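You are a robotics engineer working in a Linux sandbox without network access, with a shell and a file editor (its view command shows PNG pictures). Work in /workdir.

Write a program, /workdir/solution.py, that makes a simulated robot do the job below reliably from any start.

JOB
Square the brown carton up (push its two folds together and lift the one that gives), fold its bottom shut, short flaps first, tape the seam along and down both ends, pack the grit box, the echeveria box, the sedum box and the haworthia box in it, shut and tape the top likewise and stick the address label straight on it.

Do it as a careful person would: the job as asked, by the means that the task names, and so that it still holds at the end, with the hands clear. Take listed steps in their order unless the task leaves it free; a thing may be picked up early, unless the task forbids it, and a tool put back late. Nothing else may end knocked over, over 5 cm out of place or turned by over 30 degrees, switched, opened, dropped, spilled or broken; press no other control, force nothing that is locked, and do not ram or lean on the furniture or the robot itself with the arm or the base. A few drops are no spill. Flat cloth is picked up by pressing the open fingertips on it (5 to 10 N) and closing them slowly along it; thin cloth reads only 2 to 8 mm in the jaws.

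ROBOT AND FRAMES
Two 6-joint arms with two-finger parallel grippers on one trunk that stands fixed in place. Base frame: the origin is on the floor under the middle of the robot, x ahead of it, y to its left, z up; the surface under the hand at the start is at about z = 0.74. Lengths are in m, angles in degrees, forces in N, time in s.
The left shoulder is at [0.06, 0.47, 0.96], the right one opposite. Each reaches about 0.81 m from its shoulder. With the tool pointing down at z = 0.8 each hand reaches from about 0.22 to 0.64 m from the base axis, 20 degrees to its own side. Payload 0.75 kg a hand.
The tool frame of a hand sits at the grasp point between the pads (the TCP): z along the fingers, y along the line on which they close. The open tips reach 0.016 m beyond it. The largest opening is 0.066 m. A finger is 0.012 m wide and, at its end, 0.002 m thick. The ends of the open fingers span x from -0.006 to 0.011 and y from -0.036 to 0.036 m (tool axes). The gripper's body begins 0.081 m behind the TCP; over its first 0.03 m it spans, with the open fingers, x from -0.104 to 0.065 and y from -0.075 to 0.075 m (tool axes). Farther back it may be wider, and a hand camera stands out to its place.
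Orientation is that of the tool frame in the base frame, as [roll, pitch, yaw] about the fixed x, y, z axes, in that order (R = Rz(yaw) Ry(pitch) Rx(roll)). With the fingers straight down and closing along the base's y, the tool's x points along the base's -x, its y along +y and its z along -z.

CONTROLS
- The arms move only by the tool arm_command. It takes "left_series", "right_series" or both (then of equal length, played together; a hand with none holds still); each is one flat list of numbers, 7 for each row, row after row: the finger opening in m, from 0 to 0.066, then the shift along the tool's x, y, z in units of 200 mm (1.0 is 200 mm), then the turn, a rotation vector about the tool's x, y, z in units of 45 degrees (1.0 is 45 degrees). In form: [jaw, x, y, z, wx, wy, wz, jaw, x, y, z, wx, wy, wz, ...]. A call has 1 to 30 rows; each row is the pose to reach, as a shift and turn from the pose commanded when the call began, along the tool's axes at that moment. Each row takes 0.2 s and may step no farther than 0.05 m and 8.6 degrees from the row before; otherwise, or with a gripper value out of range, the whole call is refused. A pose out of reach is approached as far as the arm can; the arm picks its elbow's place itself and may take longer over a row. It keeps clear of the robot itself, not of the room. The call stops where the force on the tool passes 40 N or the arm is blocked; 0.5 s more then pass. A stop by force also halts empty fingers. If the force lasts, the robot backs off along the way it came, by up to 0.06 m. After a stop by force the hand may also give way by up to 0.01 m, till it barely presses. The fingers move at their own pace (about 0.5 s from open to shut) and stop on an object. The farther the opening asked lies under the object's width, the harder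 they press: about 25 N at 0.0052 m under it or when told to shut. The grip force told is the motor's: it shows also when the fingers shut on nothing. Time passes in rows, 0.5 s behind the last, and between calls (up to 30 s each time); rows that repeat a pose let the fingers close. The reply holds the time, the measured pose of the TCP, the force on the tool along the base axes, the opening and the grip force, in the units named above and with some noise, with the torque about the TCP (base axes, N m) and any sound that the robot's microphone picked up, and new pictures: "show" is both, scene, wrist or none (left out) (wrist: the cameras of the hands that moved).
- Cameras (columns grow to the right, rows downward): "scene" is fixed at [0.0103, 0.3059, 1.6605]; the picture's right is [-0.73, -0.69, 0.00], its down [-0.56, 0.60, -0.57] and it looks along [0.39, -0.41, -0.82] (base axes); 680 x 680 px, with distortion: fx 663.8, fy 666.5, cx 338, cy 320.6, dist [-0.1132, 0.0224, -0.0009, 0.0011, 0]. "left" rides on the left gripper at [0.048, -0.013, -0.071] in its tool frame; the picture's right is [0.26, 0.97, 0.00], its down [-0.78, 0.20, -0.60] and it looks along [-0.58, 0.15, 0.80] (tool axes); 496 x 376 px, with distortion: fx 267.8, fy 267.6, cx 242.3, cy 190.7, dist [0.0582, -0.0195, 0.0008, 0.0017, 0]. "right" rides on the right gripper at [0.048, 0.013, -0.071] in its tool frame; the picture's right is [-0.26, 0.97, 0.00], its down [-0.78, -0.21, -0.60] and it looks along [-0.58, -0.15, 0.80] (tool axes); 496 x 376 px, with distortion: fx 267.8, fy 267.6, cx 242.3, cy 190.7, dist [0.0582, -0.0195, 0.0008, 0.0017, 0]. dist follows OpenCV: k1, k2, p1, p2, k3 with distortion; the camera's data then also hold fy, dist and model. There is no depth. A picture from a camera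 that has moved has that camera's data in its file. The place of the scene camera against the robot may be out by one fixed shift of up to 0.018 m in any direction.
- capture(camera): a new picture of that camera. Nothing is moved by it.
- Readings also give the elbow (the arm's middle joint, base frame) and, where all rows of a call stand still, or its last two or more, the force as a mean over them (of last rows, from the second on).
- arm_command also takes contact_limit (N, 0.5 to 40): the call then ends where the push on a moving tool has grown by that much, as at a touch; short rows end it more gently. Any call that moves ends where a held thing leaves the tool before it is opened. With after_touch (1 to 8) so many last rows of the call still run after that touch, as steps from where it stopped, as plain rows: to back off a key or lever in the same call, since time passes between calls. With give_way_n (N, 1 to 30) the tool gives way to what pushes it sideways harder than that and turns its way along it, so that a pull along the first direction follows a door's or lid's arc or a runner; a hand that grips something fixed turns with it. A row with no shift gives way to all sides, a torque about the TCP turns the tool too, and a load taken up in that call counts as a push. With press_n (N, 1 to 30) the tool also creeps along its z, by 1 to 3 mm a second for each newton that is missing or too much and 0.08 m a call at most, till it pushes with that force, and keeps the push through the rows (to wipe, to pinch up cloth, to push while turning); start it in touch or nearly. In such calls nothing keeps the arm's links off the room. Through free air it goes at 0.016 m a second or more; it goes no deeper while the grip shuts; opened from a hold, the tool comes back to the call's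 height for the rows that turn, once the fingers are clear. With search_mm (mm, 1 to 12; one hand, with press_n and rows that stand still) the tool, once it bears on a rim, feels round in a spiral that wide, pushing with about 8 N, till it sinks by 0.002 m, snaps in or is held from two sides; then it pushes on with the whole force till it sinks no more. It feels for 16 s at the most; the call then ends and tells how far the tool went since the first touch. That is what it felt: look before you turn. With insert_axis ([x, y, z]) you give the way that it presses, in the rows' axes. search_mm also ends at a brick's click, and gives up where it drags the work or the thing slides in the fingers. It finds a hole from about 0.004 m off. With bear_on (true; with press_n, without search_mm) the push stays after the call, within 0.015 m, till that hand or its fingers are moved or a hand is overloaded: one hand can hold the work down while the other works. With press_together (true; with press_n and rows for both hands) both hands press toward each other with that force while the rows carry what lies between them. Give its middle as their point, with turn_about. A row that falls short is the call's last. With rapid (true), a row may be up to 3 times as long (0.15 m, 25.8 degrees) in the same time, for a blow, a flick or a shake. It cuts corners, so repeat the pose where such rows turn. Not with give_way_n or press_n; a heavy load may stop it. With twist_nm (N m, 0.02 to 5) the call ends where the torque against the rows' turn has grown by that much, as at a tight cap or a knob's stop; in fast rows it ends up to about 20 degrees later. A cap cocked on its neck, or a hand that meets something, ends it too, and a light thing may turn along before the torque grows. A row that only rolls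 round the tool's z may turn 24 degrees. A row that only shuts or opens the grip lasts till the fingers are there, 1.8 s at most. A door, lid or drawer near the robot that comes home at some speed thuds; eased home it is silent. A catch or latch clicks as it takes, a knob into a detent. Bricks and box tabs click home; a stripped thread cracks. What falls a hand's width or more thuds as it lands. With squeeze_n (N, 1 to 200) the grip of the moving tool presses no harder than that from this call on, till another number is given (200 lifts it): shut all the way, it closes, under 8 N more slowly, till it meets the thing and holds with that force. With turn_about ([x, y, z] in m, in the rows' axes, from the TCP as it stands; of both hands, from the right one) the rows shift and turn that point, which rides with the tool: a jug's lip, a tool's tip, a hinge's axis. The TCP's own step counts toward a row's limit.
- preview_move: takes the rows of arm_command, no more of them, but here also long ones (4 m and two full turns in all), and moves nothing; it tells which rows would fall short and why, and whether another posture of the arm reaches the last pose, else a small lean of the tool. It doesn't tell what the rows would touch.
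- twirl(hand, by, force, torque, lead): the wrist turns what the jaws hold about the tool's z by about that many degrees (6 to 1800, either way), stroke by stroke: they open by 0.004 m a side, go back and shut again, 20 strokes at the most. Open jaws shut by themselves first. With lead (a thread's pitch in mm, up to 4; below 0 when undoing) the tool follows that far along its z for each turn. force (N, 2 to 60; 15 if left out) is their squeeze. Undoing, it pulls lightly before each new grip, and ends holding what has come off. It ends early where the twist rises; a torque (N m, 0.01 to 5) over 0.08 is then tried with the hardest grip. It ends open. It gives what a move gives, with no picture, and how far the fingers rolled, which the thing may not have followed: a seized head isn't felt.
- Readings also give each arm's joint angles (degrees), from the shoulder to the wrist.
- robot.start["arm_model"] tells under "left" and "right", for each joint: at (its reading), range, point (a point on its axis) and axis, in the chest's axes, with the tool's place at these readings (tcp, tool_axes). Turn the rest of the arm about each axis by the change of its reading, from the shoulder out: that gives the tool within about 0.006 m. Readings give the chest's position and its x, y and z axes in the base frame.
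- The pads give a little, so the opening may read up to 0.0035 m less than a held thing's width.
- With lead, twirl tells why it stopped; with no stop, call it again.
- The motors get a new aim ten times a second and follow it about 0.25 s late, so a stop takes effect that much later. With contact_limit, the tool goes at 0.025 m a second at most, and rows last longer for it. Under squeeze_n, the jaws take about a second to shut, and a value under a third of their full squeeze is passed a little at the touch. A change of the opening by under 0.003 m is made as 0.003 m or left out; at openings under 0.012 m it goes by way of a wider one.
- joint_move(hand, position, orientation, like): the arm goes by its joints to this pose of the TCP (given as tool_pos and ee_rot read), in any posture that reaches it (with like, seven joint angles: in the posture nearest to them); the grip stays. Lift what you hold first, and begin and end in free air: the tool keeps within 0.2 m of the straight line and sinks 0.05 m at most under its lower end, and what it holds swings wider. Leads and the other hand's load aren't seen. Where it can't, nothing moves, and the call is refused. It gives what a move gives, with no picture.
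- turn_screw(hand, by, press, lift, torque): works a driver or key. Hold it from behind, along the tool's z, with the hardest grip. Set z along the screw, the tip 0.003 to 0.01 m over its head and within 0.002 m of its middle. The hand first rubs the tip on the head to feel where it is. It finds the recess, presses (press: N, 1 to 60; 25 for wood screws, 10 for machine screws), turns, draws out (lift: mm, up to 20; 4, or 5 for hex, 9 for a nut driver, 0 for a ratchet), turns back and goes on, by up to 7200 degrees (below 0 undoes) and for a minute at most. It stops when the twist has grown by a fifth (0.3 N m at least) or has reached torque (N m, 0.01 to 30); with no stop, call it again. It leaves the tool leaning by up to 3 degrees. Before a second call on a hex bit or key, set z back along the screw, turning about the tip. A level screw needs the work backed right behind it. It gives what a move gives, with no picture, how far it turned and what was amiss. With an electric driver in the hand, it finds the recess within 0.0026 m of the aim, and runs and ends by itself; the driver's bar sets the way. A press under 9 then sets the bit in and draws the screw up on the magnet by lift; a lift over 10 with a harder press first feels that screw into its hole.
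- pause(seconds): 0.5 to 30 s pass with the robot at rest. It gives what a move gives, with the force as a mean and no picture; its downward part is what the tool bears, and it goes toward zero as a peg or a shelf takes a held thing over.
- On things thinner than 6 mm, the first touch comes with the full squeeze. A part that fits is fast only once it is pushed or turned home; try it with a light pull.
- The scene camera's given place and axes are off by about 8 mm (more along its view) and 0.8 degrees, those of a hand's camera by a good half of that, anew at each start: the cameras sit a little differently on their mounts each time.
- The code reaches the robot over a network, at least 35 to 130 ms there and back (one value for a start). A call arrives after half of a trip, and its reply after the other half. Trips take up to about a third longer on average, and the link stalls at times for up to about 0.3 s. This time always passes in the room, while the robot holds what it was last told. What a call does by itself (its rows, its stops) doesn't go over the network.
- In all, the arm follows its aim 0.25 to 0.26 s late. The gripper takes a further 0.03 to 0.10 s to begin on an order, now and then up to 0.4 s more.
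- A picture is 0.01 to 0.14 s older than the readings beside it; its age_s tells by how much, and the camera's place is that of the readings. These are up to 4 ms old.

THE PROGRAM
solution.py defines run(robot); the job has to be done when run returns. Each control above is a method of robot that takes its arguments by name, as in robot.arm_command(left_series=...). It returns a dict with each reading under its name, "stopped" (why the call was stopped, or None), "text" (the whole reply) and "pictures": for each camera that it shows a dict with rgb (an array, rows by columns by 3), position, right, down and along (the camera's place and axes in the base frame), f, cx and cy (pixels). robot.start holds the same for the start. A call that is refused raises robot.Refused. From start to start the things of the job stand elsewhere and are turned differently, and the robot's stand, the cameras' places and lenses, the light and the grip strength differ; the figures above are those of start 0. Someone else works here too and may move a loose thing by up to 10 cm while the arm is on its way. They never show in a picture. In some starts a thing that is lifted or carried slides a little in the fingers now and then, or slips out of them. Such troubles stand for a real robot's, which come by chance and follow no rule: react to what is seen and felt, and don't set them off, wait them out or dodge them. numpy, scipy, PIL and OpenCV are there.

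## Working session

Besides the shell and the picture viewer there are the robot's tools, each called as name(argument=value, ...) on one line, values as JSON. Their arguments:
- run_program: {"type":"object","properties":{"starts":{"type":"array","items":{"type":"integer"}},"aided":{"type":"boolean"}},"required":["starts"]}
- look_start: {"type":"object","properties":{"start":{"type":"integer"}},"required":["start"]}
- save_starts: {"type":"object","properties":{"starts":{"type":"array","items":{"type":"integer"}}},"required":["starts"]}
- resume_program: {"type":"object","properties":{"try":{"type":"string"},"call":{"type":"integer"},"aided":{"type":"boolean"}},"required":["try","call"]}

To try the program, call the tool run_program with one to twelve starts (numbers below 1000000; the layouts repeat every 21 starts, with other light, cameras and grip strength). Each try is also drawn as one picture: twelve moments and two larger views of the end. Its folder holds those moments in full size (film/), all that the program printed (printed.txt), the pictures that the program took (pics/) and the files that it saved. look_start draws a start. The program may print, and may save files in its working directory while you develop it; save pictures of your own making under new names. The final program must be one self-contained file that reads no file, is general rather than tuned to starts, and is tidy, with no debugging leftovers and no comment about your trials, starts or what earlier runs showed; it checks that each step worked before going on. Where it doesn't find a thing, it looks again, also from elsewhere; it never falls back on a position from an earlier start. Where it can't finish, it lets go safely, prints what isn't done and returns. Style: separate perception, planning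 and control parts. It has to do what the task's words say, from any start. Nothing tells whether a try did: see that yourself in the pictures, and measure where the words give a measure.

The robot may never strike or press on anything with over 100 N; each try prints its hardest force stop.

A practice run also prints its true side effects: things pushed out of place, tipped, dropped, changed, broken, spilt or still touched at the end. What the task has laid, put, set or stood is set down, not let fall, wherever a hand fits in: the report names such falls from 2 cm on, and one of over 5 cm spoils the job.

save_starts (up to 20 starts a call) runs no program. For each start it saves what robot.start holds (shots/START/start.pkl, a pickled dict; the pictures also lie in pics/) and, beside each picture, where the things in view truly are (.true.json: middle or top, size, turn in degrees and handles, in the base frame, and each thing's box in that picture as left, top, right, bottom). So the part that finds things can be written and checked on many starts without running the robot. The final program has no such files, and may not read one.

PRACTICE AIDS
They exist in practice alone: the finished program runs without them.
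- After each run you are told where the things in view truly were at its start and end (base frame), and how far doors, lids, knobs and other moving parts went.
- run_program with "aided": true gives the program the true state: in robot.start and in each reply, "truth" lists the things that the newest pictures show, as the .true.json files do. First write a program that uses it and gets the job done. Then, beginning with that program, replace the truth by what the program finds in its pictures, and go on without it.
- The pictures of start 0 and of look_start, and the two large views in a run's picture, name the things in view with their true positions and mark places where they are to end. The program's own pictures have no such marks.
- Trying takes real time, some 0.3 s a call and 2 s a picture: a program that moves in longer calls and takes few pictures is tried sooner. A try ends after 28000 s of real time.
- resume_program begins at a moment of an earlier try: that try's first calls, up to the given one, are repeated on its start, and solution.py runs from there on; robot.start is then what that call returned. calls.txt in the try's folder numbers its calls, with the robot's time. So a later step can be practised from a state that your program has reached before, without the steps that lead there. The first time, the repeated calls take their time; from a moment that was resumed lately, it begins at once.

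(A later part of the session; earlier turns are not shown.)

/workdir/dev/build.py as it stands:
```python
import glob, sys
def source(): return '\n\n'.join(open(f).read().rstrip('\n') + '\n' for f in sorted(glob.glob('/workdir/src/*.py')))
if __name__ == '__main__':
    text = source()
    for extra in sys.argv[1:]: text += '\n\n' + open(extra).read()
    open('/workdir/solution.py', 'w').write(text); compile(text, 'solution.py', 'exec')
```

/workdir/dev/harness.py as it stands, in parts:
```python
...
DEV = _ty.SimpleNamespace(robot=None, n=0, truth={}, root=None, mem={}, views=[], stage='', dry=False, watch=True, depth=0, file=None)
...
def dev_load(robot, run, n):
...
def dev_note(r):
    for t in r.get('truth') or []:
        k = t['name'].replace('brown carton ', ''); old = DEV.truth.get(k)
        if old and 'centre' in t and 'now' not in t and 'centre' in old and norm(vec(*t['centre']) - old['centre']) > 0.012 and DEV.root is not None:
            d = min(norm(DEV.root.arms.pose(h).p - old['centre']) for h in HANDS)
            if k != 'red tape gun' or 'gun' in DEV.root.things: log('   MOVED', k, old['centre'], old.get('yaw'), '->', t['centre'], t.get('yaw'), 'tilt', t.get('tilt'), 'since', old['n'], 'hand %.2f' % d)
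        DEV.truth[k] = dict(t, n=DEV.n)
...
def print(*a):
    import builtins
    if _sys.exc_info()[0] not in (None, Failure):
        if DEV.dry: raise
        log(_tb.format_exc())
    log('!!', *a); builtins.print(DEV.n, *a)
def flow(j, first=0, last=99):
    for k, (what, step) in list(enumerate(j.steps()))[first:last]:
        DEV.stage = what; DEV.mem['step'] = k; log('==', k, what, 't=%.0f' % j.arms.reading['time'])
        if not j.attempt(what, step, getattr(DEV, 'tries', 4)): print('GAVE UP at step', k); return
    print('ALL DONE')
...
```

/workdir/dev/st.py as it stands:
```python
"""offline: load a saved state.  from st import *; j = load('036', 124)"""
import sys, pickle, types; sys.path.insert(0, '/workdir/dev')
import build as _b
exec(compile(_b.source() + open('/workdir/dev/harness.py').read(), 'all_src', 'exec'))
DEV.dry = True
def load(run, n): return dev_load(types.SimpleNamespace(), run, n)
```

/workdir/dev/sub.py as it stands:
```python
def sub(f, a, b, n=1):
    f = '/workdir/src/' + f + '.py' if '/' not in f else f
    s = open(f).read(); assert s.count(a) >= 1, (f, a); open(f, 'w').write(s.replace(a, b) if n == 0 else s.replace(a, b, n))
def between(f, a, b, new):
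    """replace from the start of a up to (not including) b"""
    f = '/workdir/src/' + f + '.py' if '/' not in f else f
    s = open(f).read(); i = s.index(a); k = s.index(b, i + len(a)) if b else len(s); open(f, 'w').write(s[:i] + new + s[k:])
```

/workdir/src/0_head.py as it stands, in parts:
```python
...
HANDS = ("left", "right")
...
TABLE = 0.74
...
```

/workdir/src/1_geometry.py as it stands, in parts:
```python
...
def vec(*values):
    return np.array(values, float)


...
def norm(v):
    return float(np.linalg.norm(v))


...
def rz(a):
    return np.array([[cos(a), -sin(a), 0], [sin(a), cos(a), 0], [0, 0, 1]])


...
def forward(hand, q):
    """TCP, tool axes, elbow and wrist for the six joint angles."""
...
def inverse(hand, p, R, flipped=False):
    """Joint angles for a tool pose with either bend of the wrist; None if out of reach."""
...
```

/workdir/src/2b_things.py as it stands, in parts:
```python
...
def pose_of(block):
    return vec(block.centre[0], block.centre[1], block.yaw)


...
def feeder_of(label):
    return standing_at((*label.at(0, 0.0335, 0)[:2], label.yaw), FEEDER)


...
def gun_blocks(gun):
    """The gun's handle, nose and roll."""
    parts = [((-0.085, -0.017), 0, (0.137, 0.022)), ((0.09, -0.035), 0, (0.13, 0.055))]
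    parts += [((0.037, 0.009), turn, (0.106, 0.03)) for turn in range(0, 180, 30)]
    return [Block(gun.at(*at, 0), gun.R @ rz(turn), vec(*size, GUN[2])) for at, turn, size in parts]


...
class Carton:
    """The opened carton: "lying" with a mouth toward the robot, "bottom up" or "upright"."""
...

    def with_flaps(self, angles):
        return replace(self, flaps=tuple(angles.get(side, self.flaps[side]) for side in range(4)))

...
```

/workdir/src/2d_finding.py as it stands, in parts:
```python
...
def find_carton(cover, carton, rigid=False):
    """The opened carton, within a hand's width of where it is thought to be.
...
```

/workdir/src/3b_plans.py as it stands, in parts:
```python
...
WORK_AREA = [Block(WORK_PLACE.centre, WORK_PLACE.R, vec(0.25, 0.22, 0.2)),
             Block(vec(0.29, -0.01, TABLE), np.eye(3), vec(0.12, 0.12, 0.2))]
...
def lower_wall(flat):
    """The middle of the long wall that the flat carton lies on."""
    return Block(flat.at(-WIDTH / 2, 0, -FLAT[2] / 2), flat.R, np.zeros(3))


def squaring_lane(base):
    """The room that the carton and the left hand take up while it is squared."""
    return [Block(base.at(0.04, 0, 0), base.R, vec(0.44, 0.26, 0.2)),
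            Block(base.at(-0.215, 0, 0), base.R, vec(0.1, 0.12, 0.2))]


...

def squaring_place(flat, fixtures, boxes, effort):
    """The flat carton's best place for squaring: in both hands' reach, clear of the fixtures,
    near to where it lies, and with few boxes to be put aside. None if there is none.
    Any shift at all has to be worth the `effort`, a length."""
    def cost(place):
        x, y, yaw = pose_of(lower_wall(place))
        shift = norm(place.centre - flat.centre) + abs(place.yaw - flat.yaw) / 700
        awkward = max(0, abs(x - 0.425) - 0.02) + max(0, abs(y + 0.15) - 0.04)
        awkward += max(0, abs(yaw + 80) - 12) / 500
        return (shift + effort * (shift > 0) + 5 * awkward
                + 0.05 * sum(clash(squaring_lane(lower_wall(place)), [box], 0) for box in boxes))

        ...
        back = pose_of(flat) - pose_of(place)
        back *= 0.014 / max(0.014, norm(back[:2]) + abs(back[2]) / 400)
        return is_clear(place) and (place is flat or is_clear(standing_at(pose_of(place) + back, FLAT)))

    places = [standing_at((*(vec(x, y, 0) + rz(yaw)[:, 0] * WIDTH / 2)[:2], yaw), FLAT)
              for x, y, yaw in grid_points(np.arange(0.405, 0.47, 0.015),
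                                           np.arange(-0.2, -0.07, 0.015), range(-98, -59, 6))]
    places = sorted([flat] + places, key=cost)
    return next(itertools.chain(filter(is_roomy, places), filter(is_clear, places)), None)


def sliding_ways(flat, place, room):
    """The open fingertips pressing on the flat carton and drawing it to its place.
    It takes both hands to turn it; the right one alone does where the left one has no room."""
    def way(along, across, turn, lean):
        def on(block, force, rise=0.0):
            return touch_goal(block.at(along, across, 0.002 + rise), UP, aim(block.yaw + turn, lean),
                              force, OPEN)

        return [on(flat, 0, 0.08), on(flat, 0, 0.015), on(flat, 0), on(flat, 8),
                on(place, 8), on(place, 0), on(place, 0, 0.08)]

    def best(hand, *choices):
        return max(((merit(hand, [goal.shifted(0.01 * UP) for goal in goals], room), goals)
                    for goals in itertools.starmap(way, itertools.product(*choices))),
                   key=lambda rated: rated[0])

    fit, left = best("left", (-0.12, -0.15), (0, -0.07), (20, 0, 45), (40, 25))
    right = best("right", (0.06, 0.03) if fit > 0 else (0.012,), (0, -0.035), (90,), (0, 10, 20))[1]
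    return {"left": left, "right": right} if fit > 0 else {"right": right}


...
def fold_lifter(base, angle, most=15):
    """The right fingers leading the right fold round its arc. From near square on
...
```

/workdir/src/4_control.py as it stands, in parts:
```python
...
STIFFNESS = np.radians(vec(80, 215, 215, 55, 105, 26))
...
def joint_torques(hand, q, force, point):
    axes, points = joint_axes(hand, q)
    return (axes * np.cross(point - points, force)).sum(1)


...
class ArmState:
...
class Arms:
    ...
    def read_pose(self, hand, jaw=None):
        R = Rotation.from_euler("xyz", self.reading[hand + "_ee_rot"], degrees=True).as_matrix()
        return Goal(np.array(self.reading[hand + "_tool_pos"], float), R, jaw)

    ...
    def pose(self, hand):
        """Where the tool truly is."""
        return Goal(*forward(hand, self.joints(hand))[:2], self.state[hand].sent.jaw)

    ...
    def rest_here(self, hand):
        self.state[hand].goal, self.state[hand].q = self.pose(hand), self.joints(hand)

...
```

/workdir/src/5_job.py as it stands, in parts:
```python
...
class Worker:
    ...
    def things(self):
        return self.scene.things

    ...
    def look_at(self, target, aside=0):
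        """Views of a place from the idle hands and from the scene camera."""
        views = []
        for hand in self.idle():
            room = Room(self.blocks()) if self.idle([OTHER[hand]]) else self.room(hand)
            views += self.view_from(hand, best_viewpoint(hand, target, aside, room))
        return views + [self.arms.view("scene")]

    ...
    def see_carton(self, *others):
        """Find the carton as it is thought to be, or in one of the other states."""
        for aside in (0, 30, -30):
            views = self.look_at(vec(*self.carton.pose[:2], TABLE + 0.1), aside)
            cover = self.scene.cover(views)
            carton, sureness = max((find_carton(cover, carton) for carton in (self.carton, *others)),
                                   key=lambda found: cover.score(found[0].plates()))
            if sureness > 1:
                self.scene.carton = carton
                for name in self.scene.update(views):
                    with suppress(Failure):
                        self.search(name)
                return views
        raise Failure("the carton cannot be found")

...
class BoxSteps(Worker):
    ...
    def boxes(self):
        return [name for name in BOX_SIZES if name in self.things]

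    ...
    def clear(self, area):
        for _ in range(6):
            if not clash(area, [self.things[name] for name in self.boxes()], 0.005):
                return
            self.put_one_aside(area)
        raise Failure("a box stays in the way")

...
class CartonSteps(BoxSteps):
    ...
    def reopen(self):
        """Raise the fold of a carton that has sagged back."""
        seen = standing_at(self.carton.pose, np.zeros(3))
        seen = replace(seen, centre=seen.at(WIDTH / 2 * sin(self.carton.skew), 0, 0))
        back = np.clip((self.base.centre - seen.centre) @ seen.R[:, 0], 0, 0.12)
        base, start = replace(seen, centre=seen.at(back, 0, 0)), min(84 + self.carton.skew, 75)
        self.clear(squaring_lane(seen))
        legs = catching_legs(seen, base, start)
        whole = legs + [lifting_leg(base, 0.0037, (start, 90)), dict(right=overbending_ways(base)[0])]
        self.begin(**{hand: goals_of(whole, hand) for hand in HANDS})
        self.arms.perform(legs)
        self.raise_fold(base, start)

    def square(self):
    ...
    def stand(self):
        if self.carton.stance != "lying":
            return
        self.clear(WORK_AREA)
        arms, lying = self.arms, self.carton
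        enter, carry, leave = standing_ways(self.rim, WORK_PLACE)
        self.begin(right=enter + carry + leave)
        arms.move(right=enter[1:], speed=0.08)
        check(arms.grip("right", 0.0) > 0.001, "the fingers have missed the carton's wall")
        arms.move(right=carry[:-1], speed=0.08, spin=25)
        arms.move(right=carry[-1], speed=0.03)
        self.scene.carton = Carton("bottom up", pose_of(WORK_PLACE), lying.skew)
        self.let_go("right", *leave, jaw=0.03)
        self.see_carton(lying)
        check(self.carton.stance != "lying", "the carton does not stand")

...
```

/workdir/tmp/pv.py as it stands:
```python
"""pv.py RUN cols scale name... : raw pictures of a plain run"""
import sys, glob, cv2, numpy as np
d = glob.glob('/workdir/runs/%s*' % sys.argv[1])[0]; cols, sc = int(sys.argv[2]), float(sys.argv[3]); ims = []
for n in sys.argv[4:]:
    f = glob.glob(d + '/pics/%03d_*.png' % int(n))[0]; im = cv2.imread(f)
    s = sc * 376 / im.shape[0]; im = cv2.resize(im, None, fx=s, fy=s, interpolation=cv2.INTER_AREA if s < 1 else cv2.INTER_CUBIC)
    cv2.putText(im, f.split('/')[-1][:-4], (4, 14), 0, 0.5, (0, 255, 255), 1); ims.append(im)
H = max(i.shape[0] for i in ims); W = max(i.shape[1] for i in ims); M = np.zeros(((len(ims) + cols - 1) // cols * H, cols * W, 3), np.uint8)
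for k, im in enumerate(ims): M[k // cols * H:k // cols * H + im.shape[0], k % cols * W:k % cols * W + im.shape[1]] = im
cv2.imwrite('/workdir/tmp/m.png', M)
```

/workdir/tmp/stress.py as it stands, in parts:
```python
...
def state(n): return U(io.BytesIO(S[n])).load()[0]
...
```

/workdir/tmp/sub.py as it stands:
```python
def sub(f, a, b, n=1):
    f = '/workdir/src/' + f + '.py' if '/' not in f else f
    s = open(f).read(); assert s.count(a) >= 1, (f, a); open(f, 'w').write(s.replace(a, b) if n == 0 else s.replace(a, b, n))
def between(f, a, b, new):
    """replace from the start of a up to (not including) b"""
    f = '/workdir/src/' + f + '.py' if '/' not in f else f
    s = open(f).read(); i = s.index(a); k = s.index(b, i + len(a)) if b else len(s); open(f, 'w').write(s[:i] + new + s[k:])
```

```bash
cd /workdir && ./py - <<'E'
import glob, re
seen = {}
for f in sorted(glob.glob('runs/0[6-9]*/log.txt') + glob.glob('runs/1*/log.txt')):
    t = open(f).read()
    if 'squaring_place' not in t or 'resumed' in t: continue
    sq = re.findall(r'^(\d+)\s+squaring_place (\[.*?\] \S+) -> (\[.*?\] \S+)', t, re.M)
    if not sq: continue
    s = int(f.split('start')[1].split('/')[0])
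    n = len(re.findall(r'^\d+ open_flat L.* R e', t, re.M)) // 4
    seen[s % 21] = (f.split('/')[1], int(sq[0][0]))
    if f > 'runs/073': print(f.split('/')[1], s % 21, sq[0][1], '=>', sq[-1][1], 'pushes', n, 'raised' if 'raise_fold' in t else '', len(re.findall('Could not square', t)))
print(sorted(seen.items()))
import pickle; pickle.dump(seen, open('tmp/sq.pkl', 'wb'))
E
for r in 079_start54 081_start45 081_start47 081_start48 085_start74; do grep -h "square the" runs/$r/printed.txt | cut -c1-150 | head -2; done; grep -n "def sureness" -B42 -A12 src/2*.py | cut -d- -f3- | sed -n 1,70p
```

```text
073_start0 0 [413 -147] -58.5 => [414 -130] -62.4 pushes 2  0
073_start19 19 [476 -155] -89.4 => [446 -152] -88.1 pushes 1  3
073_start2 2 [455 -46] -81.0 => [440 -106] -80.2 pushes 1  3
073_start20 20 [470 -148] -99.4 => [445 -124] -93.8 pushes 2  3
073_start5 5 [479 -109] -89.4 => [445 -118] -70.9 pushes 1  0
073_start6 6 [490 -137] -103.7 => [447 -142] -94.5 pushes 1  0
075_start1 1 [407 -47] -80.2 => [411 -106] -81.6 pushes 2 raised 0
075_start19 19 [477 -155] -89.6 => [443 -138] -86.6 pushes 2 raised 0
075_start2 2 [456 -46] -81.0 => [440 -105] -80.2 pushes 1 raised 0
075_start20 20 [469 -149] -99.4 => [442 -136] -87.4 pushes 2 raised 0
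075_start4 4 [501 -162] -105.8 => [410 -181] -86.4 pushes 2 raised 0
075_start5 5 [479 -109] -89.6 => [445 -120] -70.5 pushes 1 raised 0
075_start6 6 [490 -137] -103.7 => [442 -153] -93.4 pushes 1 raised 0
075_start7 7 [503 -136] -76.5 => [418 -140] -76.9 pushes 1 raised 0
076_start1 1 [408 -47] -80.4 => [411 -105] -81.6 pushes 1 raised 0
076_start10 10 [443 -108] -76.3 => [435 -110] -68.2 pushes 1 raised 0
076_start11 11 [425 -116] -93.8 => [425 -116] -93.8 pushes 1 raised 0
076_start12 12 [493 -171] -99.0 => [441 -170] -93.0 pushes 1 raised 0
076_start4 4 [501 -161] -105.8 => [419 -183] -89.6 pushes 1 raised 0
076_start7 7 [504 -137] -76.7 => [418 -140] -76.7 pushes 1 raised 0
076_start8 8 [481 -105] -89.6 => [439 -108] -86.4 pushes 2 raised 0
076_start9 9 [510 -144] -84.8 => [449 -129] -83.2 pushes 2 raised 0
077_start13 13 [431 -161] -90.4 => [431 -161] -90.4 pushes 0  4
077_start14 14 [490 -93] -94.7 => [442 -110] -69.4 pushes 1 raised 0
077_start15 15 [473 -152] -89.4 => [442 -170] -86.2 pushes 2 raised 0
077_start16 16 [422 -108] -92.2 => [408 -103] -75.8 pushes 2 raised 0
077_start17 17 [463 -125] -76.5 => [449 -125] -76.7 pushes 1 raised 0
077_start22 1 [406 -47] -80.2 => [414 -104] -82.9 pushes 1 raised 0
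077_start3 3 [445 -93] -63.6 => [411 -112] -80.2 pushes 1 raised 0
077_start31 10 [444 -109] -76.3 => [438 -108] -67.5 pushes 1 raised 0
078_start13 13 [431 -160] -90.8 => [424 -156] -87.0 pushes 1 raised 0
078_start14 14 [489 -93] -94.9 => [444 -109] -70.1 pushes 1 raised 0
078_start15 15 [473 -151] -89.6 => [441 -169] -85.5 pushes 2 raised 0
078_start18 18 [491 -32] -72.9 => [407 -91] -73.5 pushes 1 raised 0
078_start25 4 [503 -161] -106.1 => [445 -157] -93.8 pushes 1 raised 0
078_start31 10 [442 -108] -75.6 => [438 -109] -69.4 pushes 1 raised 0
078_start32 11 [423 -117] -94.5 => [423 -117] -94.5 pushes 1 raised 0
078_start33 12 [493 -173] -99.0 => [440 -157] -92.8 pushes 2 raised 0
082_start44 2 [456 -45] -81.0 => [439 -105] -80.1 pushes 1 raised 0
082_start45 3 [444 -94] -63.8 => [412 -110] -81.0 pushes 1 raised 0
082_start47 5 [477 -109] -89.4 => [439 -106] -87.0 pushes 2 raised 0
082_start48 6 [490 -139] -103.5 => [439 -152] -85.9 pushes 1 raised 0
082_start53 11 [424 -117] -94.5 => [425 -111] -94.5 pushes 2 raised 0
082_start59 17 [464 -125] -76.3 => [448 -125] -77.1 pushes 1 raised 0
082_start67 4 [502 -161] -105.8 => [415 -183] -88.5 pushes 1 raised 0
082_start75 12 [491 -172] -99.4 => [441 -169] -92.6 pushes 1 raised 0
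091_start76 13 [430 -161] -90.8 => [426 -159] -88.5 pushes 0  3
091_start97 13 [431 -159] -90.8 => [428 -157] -88.1 pushes 1 raised 0
100_start94 10 [444 -107] -75.8 => [436 -104] -69.0 pushes 2  1
[(0, ('073_start0', 136)), (1, ('077_start22', 137)), (2, ('082_start44', 153)), (3, ('082_start45', 153)), (4, ('082_start67', 152)), (5, ('082_start47', 153)), (6, ('082_start48', 153)), (7, ('076_start7', 137)), (8, ('076_start8', 137)), (9, ('076_start9', 136)), (10, ('100_start94', 153)), (11, ('082_start53', 153)), (12, ('082_start75', 152)), (13, ('091_start97', 152)), (14, ('078_start14', 153)), (15, ('078_start15', 153)), (16, ('077_start16', 138)), (17, ('082_start59', 152)), (18, ('078_start18', 153)), (19, ('075_start19', 137)), (20, ('075_start20', 136))]
Could not square the carton up: the echeveria box does not go down to its place.
Could not square the carton up: the echeveria box does not go down to its place.
Could not square the carton up: there is no room to square the carton.
Could not square the carton up: there is no room to square the carton.
Could not square the carton up: the left arm was stopped on its way.
Could not square the carton up: a move was stopped: stopped in row 5 (left hand): the held thing left the tool; the commanded pose is now the measured
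Could not square the carton up: a move was stopped: stopped in row 7 (left hand): the held thing left the tool; the commanded pose is now the measured
        return standing_at(pose, size), contrast / 0.39 * np.clip(1 + 4 * lead, 0.3, 1.15), lead

    shares = colour_share(views, colour, poses, inside) + colour_share(views, "white", poses, inside) / 4
    return max((fit(*peak) for peak in peaks(poses, shares, 4)),
               key=lambda found: min(found[1], 1.3) + found[2])[:2]


def find_label(views, poses, height):
    """The white label at this height; on its dark feeder, its y points away from its free end."""
    white = grid_points((-0.027, 0.027), (-0.044, -0.01, 0.025), [height])
    dark = grid_points((-0.048, 0.048), (0, 0.035, 0.07), [height])
    shares = colour_share(views, "white", poses, white) - sum(
        colour_share(views, colour, poses, dark) for colour in ("white", "table"))
    poses, shares = leading(poses, shares, 1500)
    views = facing(views, vec(*poses[0][:2], TABLE + height))
    pose, contrast = fit_top(views, vec(*LABEL[:2], height), poses, np.maximum(shares, 0) + 0.1)
    return Block(vec(*pose[:2], TABLE + height), rz(pose[2]), LABEL), contrast / 0.38


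class CardCover:
    """How well a set of blocks covers the card, bare, taped or bleached, that some views show.
    Pixels count most where only the bare table could be behind the card."""

    def __init__(self, views, table, others):
        self.views, self.bare, self.weights, self.evidence = views, [], [], []
        top = table.corners()[table.corners()[:, 2] > table.centre[2]]
        for view in views:
            bare = silhouette(view, [top]) > silhouette(view, [block.corners() for block in others])
            card = np.maximum(likeness(view, "card"), 0.55 * np.maximum(
                likeness(view, "orange"), likeness(view, "bleached")))
            self.bare.append(bare & view.free)
            self.weights.append(np.float32(np.where(bare, 1, 0.35) * view.free))
            self.evidence.append(self.weights[-1] * np.nan_to_num(
                1.3 * card - 0.7 * likeness(view, "table") - np.where(bare, 0.3, 0.45)).astype(np.float32))

    def masks(self, blocks):
        solids = [block.corners() for block in blocks]
        return [silhouette(view, solids) for view in self.views]

    def score(self, blocks):
        return sum(map(total, self.evidence, self.masks(blocks)))

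src/2d_finding.py:84:    def sureness(self, blocks):
        return self.score(blocks) / (0.45 * sum(map(total, self.weights, self.masks(blocks))) + 1000)

    def upright_share(self, carton, side):
        """How much plain card shows before the table where a folded flap would be if it stood up."""
        upright, folded = (self.masks(c.plates()) for c in (carton.with_flaps({side: 5}), carton))
        shown = np.concatenate([likeness(view, "card")[(a > b) & bare]
                                for view, a, b, bare in zip(self.views, upright, folded, self.bare)])
        return shown.sum() / (len(shown) + 100)


def find_flat(views, poses, cover_of):
    inside = grid_points(np.linspace(-0.17, 0.17, 5), np.linspace(-0.11, 0.11, 4), [FLAT[2]])
```

```bash
cd /workdir && cat > tmp/sq2.py <<'E'
from st import *
import pickle, re
seen = pickle.load(open('tmp/sq.pkl', 'rb'))
src = open('src/3b_plans.py').read()
code = src[src.index('def squaring_place'):src.index('def sliding_ways')].replace('def squaring_place', 'def places_of')
code = code[:code.index('    return next(itertools.chain')] + '    return places, cost, is_clear, is_roomy\n'
exec(code)
def lead(base, F=15):
    g = fold_lifter(base, 7, F); q = inverse('right', g.p, g.R, False)
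    tcp, R = forward('right', q)[:2]
    return 1000 * norm(forward('right', q + joint_torques('right', q, g.push, g.tip) / STIFFNESS)[0] - tcp)
for L in map(int, sys.argv[1:]):
    j = load(seen[L][0] + '/', seen[L][1]); T = j.things
    places, cost, is_clear, is_roomy = places_of(T['flat'], gun_blocks(T['gun']) + [feeder_of(T['label'])], [T[n] for n in j.boxes()], 0.02)
    print('layout', L, 'flat', np.round(pose_of(lower_wall(T['flat'])), 3), 'gun', np.round(pose_of(T['gun']), 3), 'label', np.round(pose_of(T['label']), 3))
    best = 99
    for p in places:
        l = lead(lower_wall(p))
        if l < best - 1 and is_roomy(p): best = l; print('    ', np.round(pose_of(lower_wall(p)), 3), 'cost %.3f lead %.0f' % (cost(p), l))
E
timeout 500 ./py tmp/sq2.py 0 5 10 14 16 17 18 7 | cut -d' ' -f2-
```

```text
layout 0 flat [  0.413  -0.147 -58.5  ] gun [ 0.522 -0.518 22.5  ] label [   0.631    0.081 -107.75 ]
     [  0.42  -0.14 -74.  ] cost 0.104 lead 43
     [  0.435  -0.14  -80.   ] cost 0.106 lead 40
     [  0.42  -0.14 -80.  ] cost 0.120 lead 38
     [  0.435  -0.14  -86.   ] cost 0.122 lead 35
     [  0.42  -0.14 -86.  ] cost 0.137 lead 32
     [  0.405  -0.14  -86.   ] cost 0.152 lead 30
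     [  0.42  -0.14 -92.  ] cost 0.153 lead 27
     [  0.405  -0.14  -92.   ] cost 0.168 lead 25
     [  0.405  -0.14  -98.   ] cost 0.244 lead 21
layout 5 flat [  0.477  -0.109 -89.438] gun [ 0.517 -0.508 10.25 ] label [  0.624   0.119 -90.   ]
     [  0.435  -0.125 -68.   ] cost 0.119 lead 51
     [  0.42  -0.11 -68.  ] cost 0.131 lead 49
     [  0.42   -0.125 -74.   ] cost 0.132 lead 43
     [  0.435  -0.155 -86.   ] cost 0.135 lead 35
     [  0.42  -0.14 -92.  ] cost 0.142 lead 27
     [  0.405  -0.14  -92.   ] cost 0.156 lead 25
     [  0.405  -0.155 -98.   ] cost 0.237 lead 21
layout 10 flat [  0.444  -0.107 -75.75 ] gun [ 0.599 -0.529 -2.   ] label [  0.673   0.102 -87.375]
     [  0.435  -0.11  -68.   ] cost 0.082 lead 52
     [  0.435  -0.125 -74.   ] cost 0.091 lead 46
     [  0.42  -0.11 -74.  ] cost 0.094 lead 44
     [  0.435  -0.125 -80.   ] cost 0.100 lead 41
     [  0.42  -0.11 -80.  ] cost 0.105 lead 38
     [  0.435  -0.11  -86.   ] cost 0.107 lead 36
     [  0.42  -0.11 -86.  ] cost 0.122 lead 33
     [  0.405  -0.11  -86.   ] cost 0.137 lead 31
     [  0.405  -0.11  -92.   ] cost 0.153 lead 26
     [  0.405  -0.155 -98.   ] cost 0.245 lead 21
layout 14 flat [  0.489  -0.093 -94.875] gun [ 0.557 -0.534 16.   ] label [  0.673   0.119 -75.125]
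     [  0.435  -0.11  -68.   ] cost 0.131 lead 52
     [  0.435  -0.125 -86.   ] cost 0.136 lead 35
     [  0.42   -0.125 -92.   ] cost 0.147 lead 28
     [  0.405  -0.11  -92.   ] cost 0.156 lead 26
     [  0.405  -0.11  -98.   ] cost 0.224 lead 22
     [  0.405  -0.17  -98.   ] cost 0.251 lead 21
layout 16 flat [  0.422  -0.108 -92.25 ] gun [ 0.535 -0.525  4.5  ] label [  0.646   0.073 -68.5  ]
     [  0.405  -0.11  -74.   ] cost 0.103 lead 41
     [  0.405  -0.14  -92.   ] cost 0.106 lead 25
     [  0.405  -0.14  -98.   ] cost 0.178 lead 21
layout 17 flat [  0.464  -0.125 -76.312] gun [ 0.562 -0.435  5.5  ] label [  0.666   0.202 -61.875]
     [  0.435  -0.11  -74.   ] cost 0.104 lead 47
     [  0.435  -0.125 -80.   ] cost 0.109 lead 41
     [  0.42   -0.125 -80.   ] cost 0.124 lead 38
     [  0.435  -0.11  -86.   ] cost 0.128 lead 36
     [  0.42  -0.11 -86.  ] cost 0.142 lead 33
     [  0.405  -0.11  -86.   ] cost 0.157 lead 31
     [  0.42  -0.11 -92.  ] cost 0.158 lead 28
     [  0.405  -0.11  -92.   ] cost 0.173 lead 26
     [  0.42  -0.11 -98.  ] cost 0.285 lead 24
     [  0.405  -0.11  -98.   ] cost 0.299 lead 22
layout 18 flat [  0.491  -0.032 -72.938] gun [ 0.541 -0.41  23.5  ] label [  0.631   0.142 -80.   ]
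     [  0.405  -0.095 -92.   ] cost 0.301 lead 26
     [  0.405  -0.095 -98.   ] cost 0.376 lead 22
layout 7 flat [  0.504  -0.137 -76.688] gun [ 0.559 -0.463 14.   ] label [  0.631   0.113 -82.625]
     [  0.405  -0.14  -74.   ] cost 0.169 lead 40
     [  0.42  -0.14 -80.  ] cost 0.213 lead 38
     [  0.435  -0.14  -86.   ] cost 0.214 lead 35
     [  0.42  -0.14 -86.  ] cost 0.229 lead 32
     [  0.435  -0.125 -92.   ] cost 0.231 lead 30
     [  0.42   -0.125 -92.   ] cost 0.246 lead 28
     [  0.405  -0.14  -92.   ] cost 0.261 lead 25
     [  0.42   -0.125 -98.   ] cost 0.322 lead 23
     [  0.405  -0.125 -98.   ] cost 0.337 lead 21
```

```bash
cd /workdir && awk '$2>466 && $2<600 {printf "%s:%d%s ", $1, $2, substr($4,1,1)}' runs/099_start94/calls.txt; echo; ./py tmp/pv.py 099_start94 4 0.9 340 345 346 354 364 382 386 387 394 395 399 $(ls runs/099_start94/pics | grep png | sort -n | awk -F_ '$1>399' | head -5 | cut -d_ -f1)
```

```text
344:466p 345:466c 346:467c 347:469j 348:470j 349:471j 350:472j 351:474j 352:475j 353:476p 354:477c 355:478j 356:480j 357:481p 358:481c 359:481c 360:484j 361:486j 362:487a 363:489j 364:490j 365:491p 366:492c 367:492c 368:493j 369:495j 370:496p 371:496c 372:497a 373:499j 374:501j 375:502p 376:502c 377:502c 378:505j 379:506j 380:507a 381:509j 382:511j 383:514a 384:517a 385:518j 386:519j 387:521j 388:522j 389:523j 390:525j 391:526p 392:526c 393:527a 394:529j 395:530j 396:531p 397:532c 398:532c 399:535j 400:536j 401:537a 402:539j 403:541j 404:542p 405:542c 406:542c 407:544j 408:545j 409:547p 410:547c 411:548a 412:550j 413:551j 414:552p 415:552c 416:553c 417:555j 418:557j 419:558a 420:560j 421:561j 422:565a 423:567a 424:571a 425:572j 426:574j 427:575j 428:577j 429:578j 430:580j 431:581p 432:581c 433:582a 434:584j 435:585j 436:586p 437:586c 438:586c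 439:589j 440:591j 441:592a 442:594j 443:595j 444:597p 445:597c 446:597c 447:599j 
```

View /workdir/tmp/m.png

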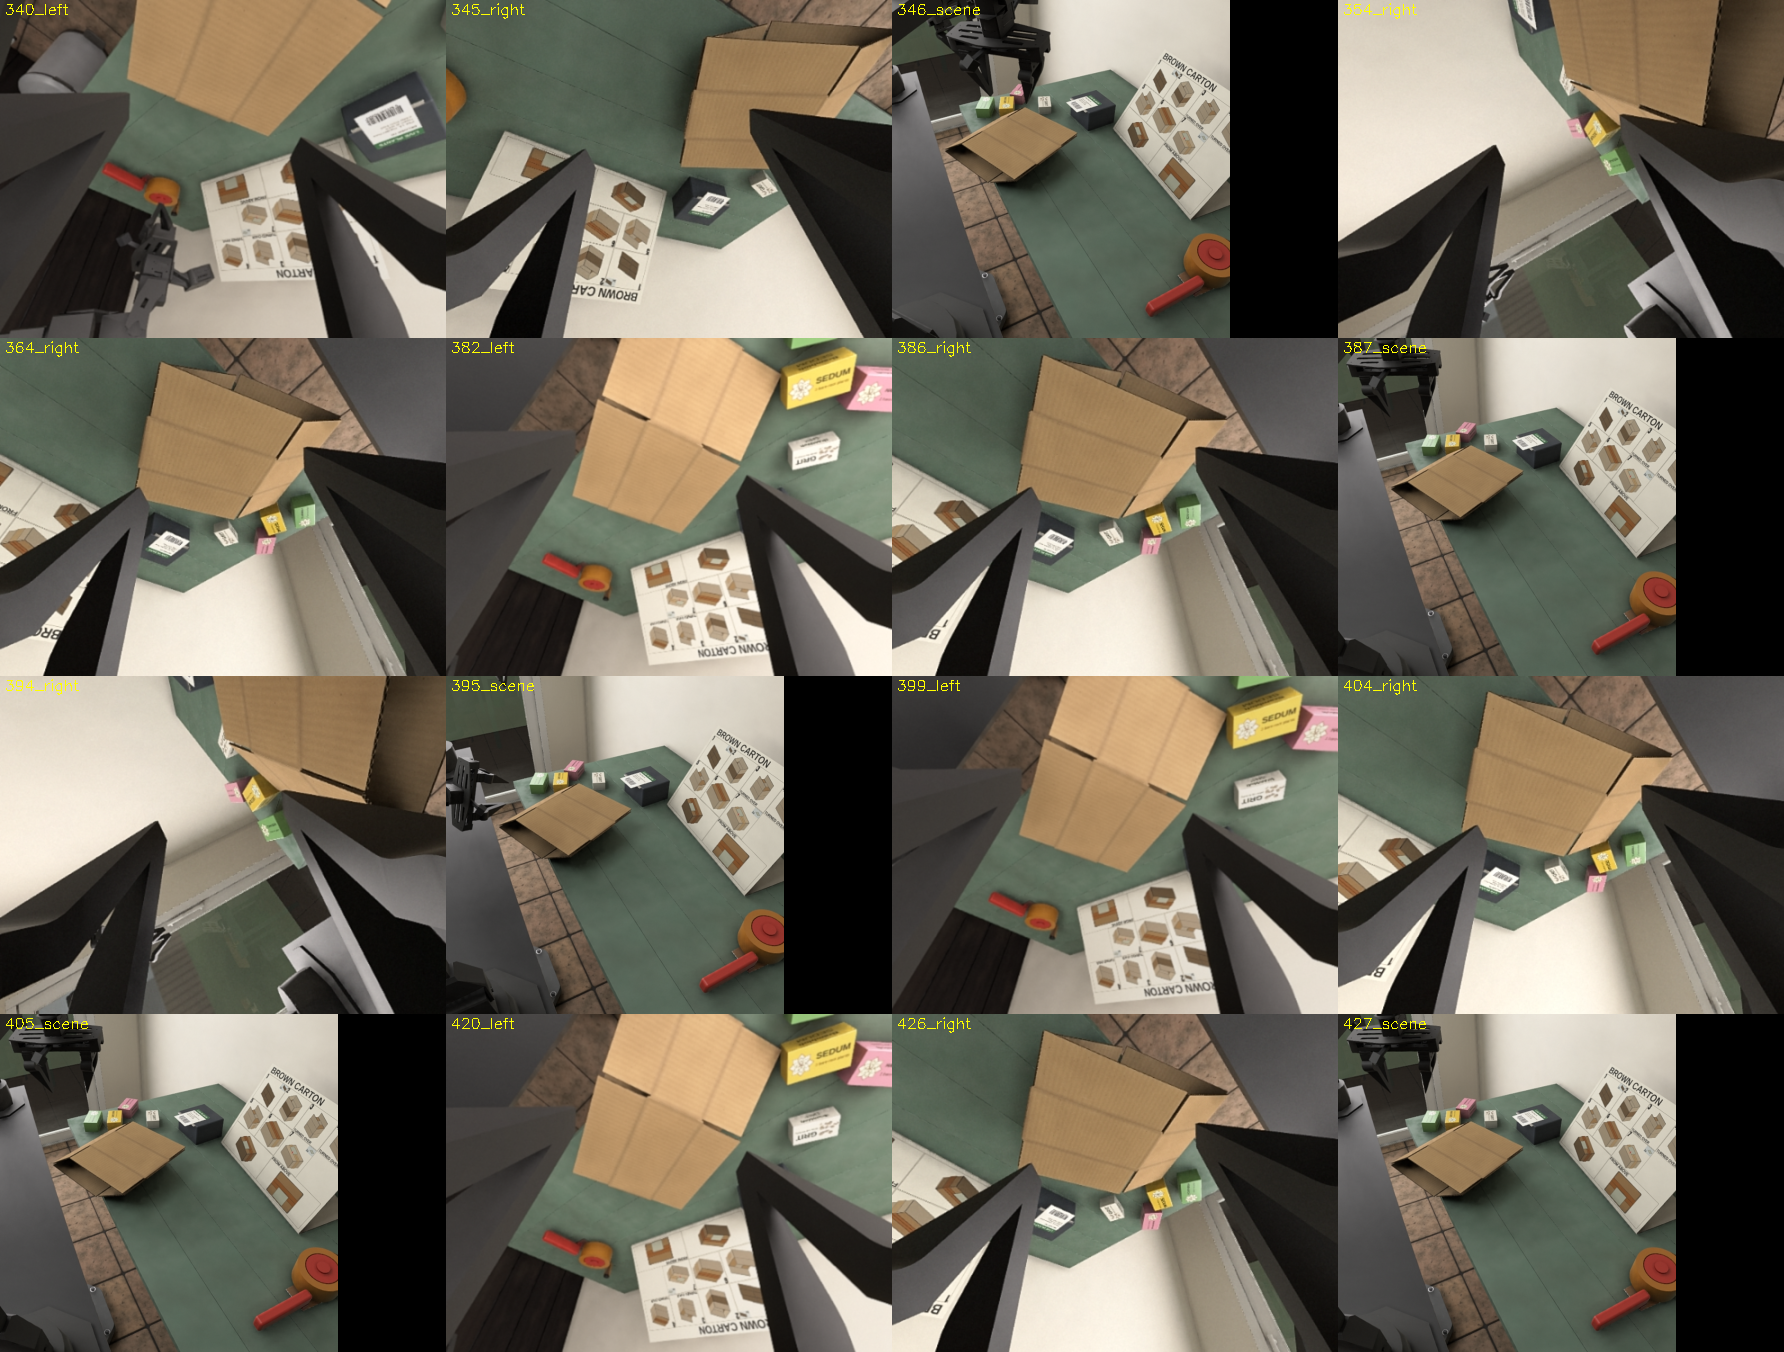

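```bash
cd /workdir && ./py - <<'E'
from sub import *
sub('3b_plans', "awkward += max(0, abs(yaw + 80) - 12) / 500", "awkward += max(0, abs(yaw + 86) - 7) / 500")
sub('2b_things', '''    def with_flaps(self, angles):''', '''    def sagged(self):
        """How a lying carton may look where it has slid off and its creases have drawn it half shut."""
        shifts = (0.03, -0.15) if self.stance == "lying" else ()
        return [replace(self, pose=self.pose + shift * rz(self.pose[2])[:, 0], skew=-50) for shift in shifts]

    def with_flaps(self, angles):''')
sub('5_job', '''        for aside in (0, 30, -30):
            views = self.look_at(vec(*self.carton.pose[:2], TABLE + 0.1), aside)
            cover = self.scene.cover(views)
            carton, sureness = max((find_carton(cover, carton) for carton in (self.carton, *others)),
''', '''        states = self.carton, *self.carton.sagged(), *others
        for aside in (0, 30, -30):
            views = self.look_at(vec(*self.carton.pose[:2], TABLE + 0.1), aside)
            cover = self.scene.cover(views)
            carton, sureness = max((find_carton(cover, carton) for carton in states),
''')
sub('5_job', '''            return
        self.clear(WORK_AREA)
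        arms, lying = self.arms, self.carton
''', '''            return
        self.square()
        self.clear(WORK_AREA)
        arms, lying = self.arms, self.carton
''')
E
cat > tmp/e.py <<'E'
def trial(robot):
    j = dev_load(robot, '100_start94/', 293); a = j.arms
    a.reading = dict(robot.start); dev_note(robot.start)
    for k in ('pictures', 'truth'): a.reading.pop(k, None)
    for h in HANDS: a.state[h] = ArmState(None, None, a.read_pose(h, 0.0037 if h == 'left' else 0.0), np.zeros(6)); a.rest_here(h)
    a.trail = []; DEV.n = 307; DEV.tries = 3
    del j.things['flat']; j.scene.carton = Carton('lying', pose_of(j.base))
    j.see_carton()
    flow(j, 1, 4)
E
python3 dev/build.py dev/harness.py tmp/e.py
```

```text
(no output)
```

resume_program(try="099_start94", call=307, aided=true)

```text
start 94: the program ran to its end; ended at 564 s after 75 calls; force stops 0; side effects: none; picture: runs/101_start94/film.png
truly, at the start (base frame, m): brown carton middle [0.44, -0.105, 0.742], turned -76.0 degrees; grit box middle [0.581, 0.243, 0.756], turned -111.0 degrees; brown carton inside top [0.399, -0.115, 0.818], turned -76.0 degrees; echeveria box middle [0.383, 0.095, 0.76], turned -169.0 degrees; sedum box middle [0.444, 0.252, 0.76], turned 82.0 degrees; haworthia box middle [0.525, 0.133, 0.76], turned 48.0 degrees; address label middle [0.667, 0.105, 0.815], turned -87.0 degrees; brown carton left bottom flap middle [0.352, -0.091, 0.748], turned to 0.0 degrees (shut 90.0, open 0.0); brown carton front bottom flap middle [0.356, -0.126, 0.742], turned to 0.0 degrees (shut 90.0, open 0.0); brown carton left wall middle [0.432, -0.071, 0.748], turned to 2.0 degrees (shut 90.0, open 0.0); brown carton back bottom flap middle [0.392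, -0.271, 0.751], turned to 0.0 degrees (shut 90.0, open 0.0); brown carton back wall middle [0.476, -0.25, 0.751], turned to 178.0 degrees (shut 90.0, open 0.0); brown carton left top flap middle [0.512, -0.051, 0.748], turned to 0.0 degrees (shut 90.0, open 0.0); brown carton right bottom flap middle [0.405, -0.304, 0.744], turned to -0.0 degrees (shut 90.0, open 0.0); brown carton front top flap middle [0.524, -0.084, 0.742], turned to 0.0 degrees (shut 90.0, open 0.0); brown carton right wall middle [0.485, -0.285, 0.744], turned to 2.0 degrees (shut 90.0, open 0.0)
truly, at the end (base frame, m): grit box middle [0.581, 0.243, 0.756], turned -111.0 degrees; brown carton inside top [0.309, 0.091, 0.818], turned -67.0 degrees; echeveria box middle [0.408, 0.383, 0.76], turned -164.0 degrees; sedum box middle [0.45, 0.288, 0.76], turned 68.0 degrees; haworthia box middle [0.528, 0.355, 0.76], turned 46.0 degrees; address label middle [0.667, 0.105, 0.815], turned -87.0 degrees; red tape gun middle [0.597, -0.526, 0.769], turned -1.0 degrees; brown carton left top flap middle [0.404, 0.186, 0.789], turned to 0.2 degrees (shut 90.0, open 0.0)
truly, parts that move: brown carton left bottom flap turns from 90 (shut) to 0 (open) degrees: 0 at the start, 0 to 0 on the way, 0 at the end; brown carton front bottom flap turns from 90 (shut) to 0 (open) degrees: 0 at the start, 0 to 0.3 on the way, 0.3 at the end; brown carton left wall turns from 90 (shut) to 0 (open) degrees: 2 at the start, 2 to 89.7 on the way, 35.4 at the end; brown carton back bottom flap turns from 90 (shut) to 0 (open) degrees: 0 at the start, 0 to 0.1 on the way, 0.1 at the end; brown carton back wall turns from 90 (shut) to 0 (open) degrees: 178 at the start, 90.3 to 178 on the way, 144.6 at the end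; brown carton left top flap turns from 90 (shut) to 0 (open) degrees: 0 at the start, 0 to 0.2 on the way, 0.2 at the end; brown carton right bottom flap turns from 90 (shut) to 0 (open) degrees: -0 at the start, -0 to 0.2 on the way, 0.2 at the end; brown carton front top flap turns from 90 (shut) to 0 (open) degrees: 0 at the start, 0 to 0.1 on the way, 0.1 at the end
319 Could not square the carton up: a box stays in the way.
367 Could not square the carton up: a box stays in the way.
378 Could not square the carton up: a box stays in the way.
382 GAVE UP at step 1
382 end at call 382 real 220 s
```

```bash
cd /workdir && cp old/solution_099.py solution.py; cut -c1-200 runs/101_start94/log.txt | head -70; grep -n "def spare_spots" -A24 src/3c_boxes.py
```

```text
293    MOVED brown carton [0.429, -0.09, 0.742] -69.0 -> [0.348, 0.107, 0.742] -67.0 tilt 0 since 293 hand 0.29
293    MOVED sedum box [0.444, 0.252, 0.76] 82.0 -> [0.45, 0.288, 0.76] 68.0 tilt 0 since 293 hand 0.43
293    MOVED haworthia box [0.495, 0.355, 0.76] 1.0 -> [0.528, 0.355, 0.76] 46.0 tilt 0 since 293 hand 0.39
319    find_carton [363 8] -66.2 skew 9 flaps [75.  0.  0. 45.] sure 1.56 | [372 51 788] -67 Z[0.9 0.4 -0.0] bbf=0 fbf=0? lbf=0 lw=35 rbf=0 0.5s
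319    find_carton [379 44] -67.7 skew -51 flaps [ 0. -0. -3.  0.] sure 2.03 | [372 51 788] -67 Z[0.9 0.4 -0.0] bbf=0 fbf=0? lbf=0 lw=35 rbf=0 0.4s
319    find_carton [379 47] -66.8 skew -53 flaps [-2. -1. -0. -1.] sure 2.05 | [372 51 788] -67 Z[0.9 0.4 -0.0] bbf=0 fbf=0? lbf=0 lw=35 rbf=0 0.4s
319    find_label [673 102] -85.9 sure 1.45 true [[0.667, 0.105, 0.815], -87.0] 0.1s
319    see label refit update 3 [673 102] -85.9 sure 1.45 err [6 -3] 1
319    see echeveria refit update 3 [386 326] 63.7 sure 1.27 err [8 2] 3
319    see grit refit update 3 [587 242] 68.6 sure 1.52 err [6 -1] -0
319 == 1 square the carton up t=437
319    best_transfer None 0.5s
319    best_transfer None 0.5s
319    best_transfer None 0.5s
319    best_transfer None 0.5s
319    best_transfer None 0.5s
319    best_transfer None 0.5s
319    best_transfer None 0.5s
319    best_transfer None 0.5s
319    best_transfer None 0.5s
319    best_transfer None 0.5s
319    best_transfer None 0.4s
319    best_transfer None 0.4s
319    best_transfer None 0.5s
319    best_transfer None 0.5s
319    best_transfer None 0.5s
319    best_transfer None 0.5s
319    best_transfer None 0.5s
319    best_transfer None 0.5s
319    best_transfer None 0.5s
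319    best_transfer None 0.5s
319    best_transfer None 0.5s
319    best_transfer None 0.5s
319    best_transfer None 0.5s
319    best_transfer None 0.5s
319 !! Could not square the carton up: a box stays in the way.
333    find_carton [379 47] -66.0 skew -53 flaps [-3. -1. -2. -1.] sure 2.03 | [372 51 788] -67 Z[0.9 0.4 -0.0] bbf=0 fbf=0 lbf=0 lw=35 rbf=0 0.3s
333    find_carton [380 47] -66.4 skew -53 flaps [-2. -1. -3. -1.] sure 2.03 | [372 51 788] -67 Z[0.9 0.4 -0.0] bbf=0 fbf=0 lbf=0 lw=35 rbf=0 0.4s
333    find_carton [379 48] -66.6 skew -53 flaps [-2. -1. -2. -1.] sure 2.03 | [372 51 788] -67 Z[0.9 0.4 -0.0] bbf=0 fbf=0 lbf=0 lw=35 rbf=0 0.4s
333    find_carton [334 47] -93.5 skew -56 flaps [ 44. -60.  53.  54.] sure 1.48 | [372 51 788] -67 Z[0.9 0.4 -0.0] bbf=0 fbf=0 lbf=0 lw=35 rbf=0 0.5s
333    find_label [673 104] -87.4 sure 1.40 true [[0.667, 0.105, 0.815], -87.0] 0.1s
333    see label refit update 3 [673 104] -87.4 sure 1.40 err [6 -1] -0
333    see haworthia refit update 3 [504 333] 13.9 sure 0.93 err [-24 -22] -32
333    see haworthia locate update 3 [535 352] 46.9 sure 1.46 err [7 -3] 1
333    see echeveria refit update 3 [385 326] 61.5 sure 1.36 err [7 2] 0
333    see grit refit update 3 [587 240] 68.2 sure 1.59 err [6 -3] -1
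342    see haworthia locate find 3 [533 352] 45.8 sure 1.58 err [5 -3] -0
342    best_transfer left Grasp(turn=0, lean=0, tilt=0, offset=np.float64(-0.0)) to [410 380] 15.0 0.6s
350    see echeveria refit shows_at 1 [383 321] 59.2 sure 1.34 err [5 -3] -2
352 surround L e[0 -2 0] F[1 -1 2] w66 | [372 51 788] -67 Z[0.9 0.4 -0.0] bbf=0 fbf=0 lbf=0 lw=35 rbf=0?
354    see echeveria refit shows_at 1 [383 324] 60.8 sure 1.31 err [5 0] -0
356 take_box L e[0 -1 -1] F[0 0 4] w49 | [372 51 788] -67 Z[0.9 0.4 -0.0] bbf=0 fbf=0 lbf=0 lw=35 rbf=0?
357    MOVED echeveria box [0.379, 0.324, 0.76] -119.0 -> [0.379, 0.325, 0.834] -119.0 tilt 0 since 356 hand 0.09
358 take_box L e[-1 0 -2] F[0 1 -3] w49 | [372 51 788] -67 Z[0.9 0.4 -0.0] bbf=0 fbf=0 lbf=0 lw=35 rbf=0?
359    MOVED echeveria box [0.379, 0.325, 0.834] -119.0 -> [0.406, 0.383, 0.837] -164.0 tilt 0 since 358 hand 0.07
361 put_box L e[0 0 1] F[-4 0 0] w49 | [372 51 788] -67 Z[0.9 0.4 -0.0] bbf=0 fbf=0 lbf=0 lw=35 rbf=0?
362    MOVED echeveria box [0.406, 0.383, 0.837] -164.0 -> [0.408, 0.383, 0.76] -164.0 tilt 0 since 361 hand 0.06
363 put_box L e[2 0 1] F[2 -1 3] w49 | [372 51 788] -67 Z[0.9 0.4 -0.0] bbf=0? fbf=0 lbf=0 lw=35 rbf=0?
365 let_go L e[0 0 -1] F[0 1 1] w66 | [372 51 788] -67 Z[0.9 0.4 -0.0] bbf=0? fbf=0 lbf=0 lw=35 rbf=0?
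367 let_go L e[-1 0 0] F[0 -2 -2] w66 | [372 51 788] -67 Z[0.9 0.4 -0.0] bbf=0? fbf=0 lbf=0 lw=35 rbf=0?
367    best_transfer None 0.5s
367    best_transfer None 0.5s
367    best_transfer None 0.5s
367    best_transfer None 0.5s
367    best_transfer None 0.5s
367    best_transfer None 0.5s
367    best_transfer None 0.5s
367    best_transfer None 0.5s
367    best_transfer None 0.5s
367    best_transfer None 0.5s
118:def spare_spots(box, table, room):
119-    """Places to keep a box, rated by how near they are to it and to the left hand."""
120-    spots = free_spots(box.size, table, room, np.arange(0.29, 0.6, 0.03),
121-                       np.arange(0.02, 0.45, 0.03), 0.03)
122-    return [(-norm(spot.centre - box.centre) - 2 * max(0.5, norm(spot.centre - SHOULDER["left"])) - cost,
123-             spot) for cost, spot in spots]
124-
125-
126-def best_transfer(box, spots, room):
127-    """The hand, grasp and place that best take a box to one of the rated spots; or None."""
128-    best, best_value = None, -math.inf
129-    spots = sorted(spots, key=lambda pair: -pair[0])
130-    for hand in HANDS:
131-        for value, grasp in rated_grasps(hand, box, MOVING_GRASPS, room)[:10]:
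132-            for worth, spot in spots:
133-                if value + worth < best_value + 0.02:
134-                    break
135-                for place in (spot, replace(spot, R=spot.R @ rz(180))):
136-                    landing = merit(hand, grasp.settled().way(place), room, True)
137-                    total = value + worth + landing - 1 - abs(wrap(place.yaw - box.yaw)) / 900
138-                    if landing > 0 and total > best_value:
139-                        best, best_value = (hand, grasp, place), total
140-    return best
141-
142-
```

```bash
cd /workdir && ./py - <<'E'
from sub import *
sub('5_job', "@ seen.R[:, 0], 0, 0.12)", "@ seen.R[:, 0], 0, 0.25)")
sub('5_job', "        self.clear(squaring_lane(seen))\n", "        self.clear(squaring_lane(base) + squaring_lane(seen)[1:])\n")
sub('5_job', '''"""Raise the fold of a carton that has sagged back."""''', '''"""Slide a carton that has sagged back to where it opened, and raise its fold again."""''')
E
python3 dev/build.py dev/harness.py tmp/e.py
```

```text
(no output)
```

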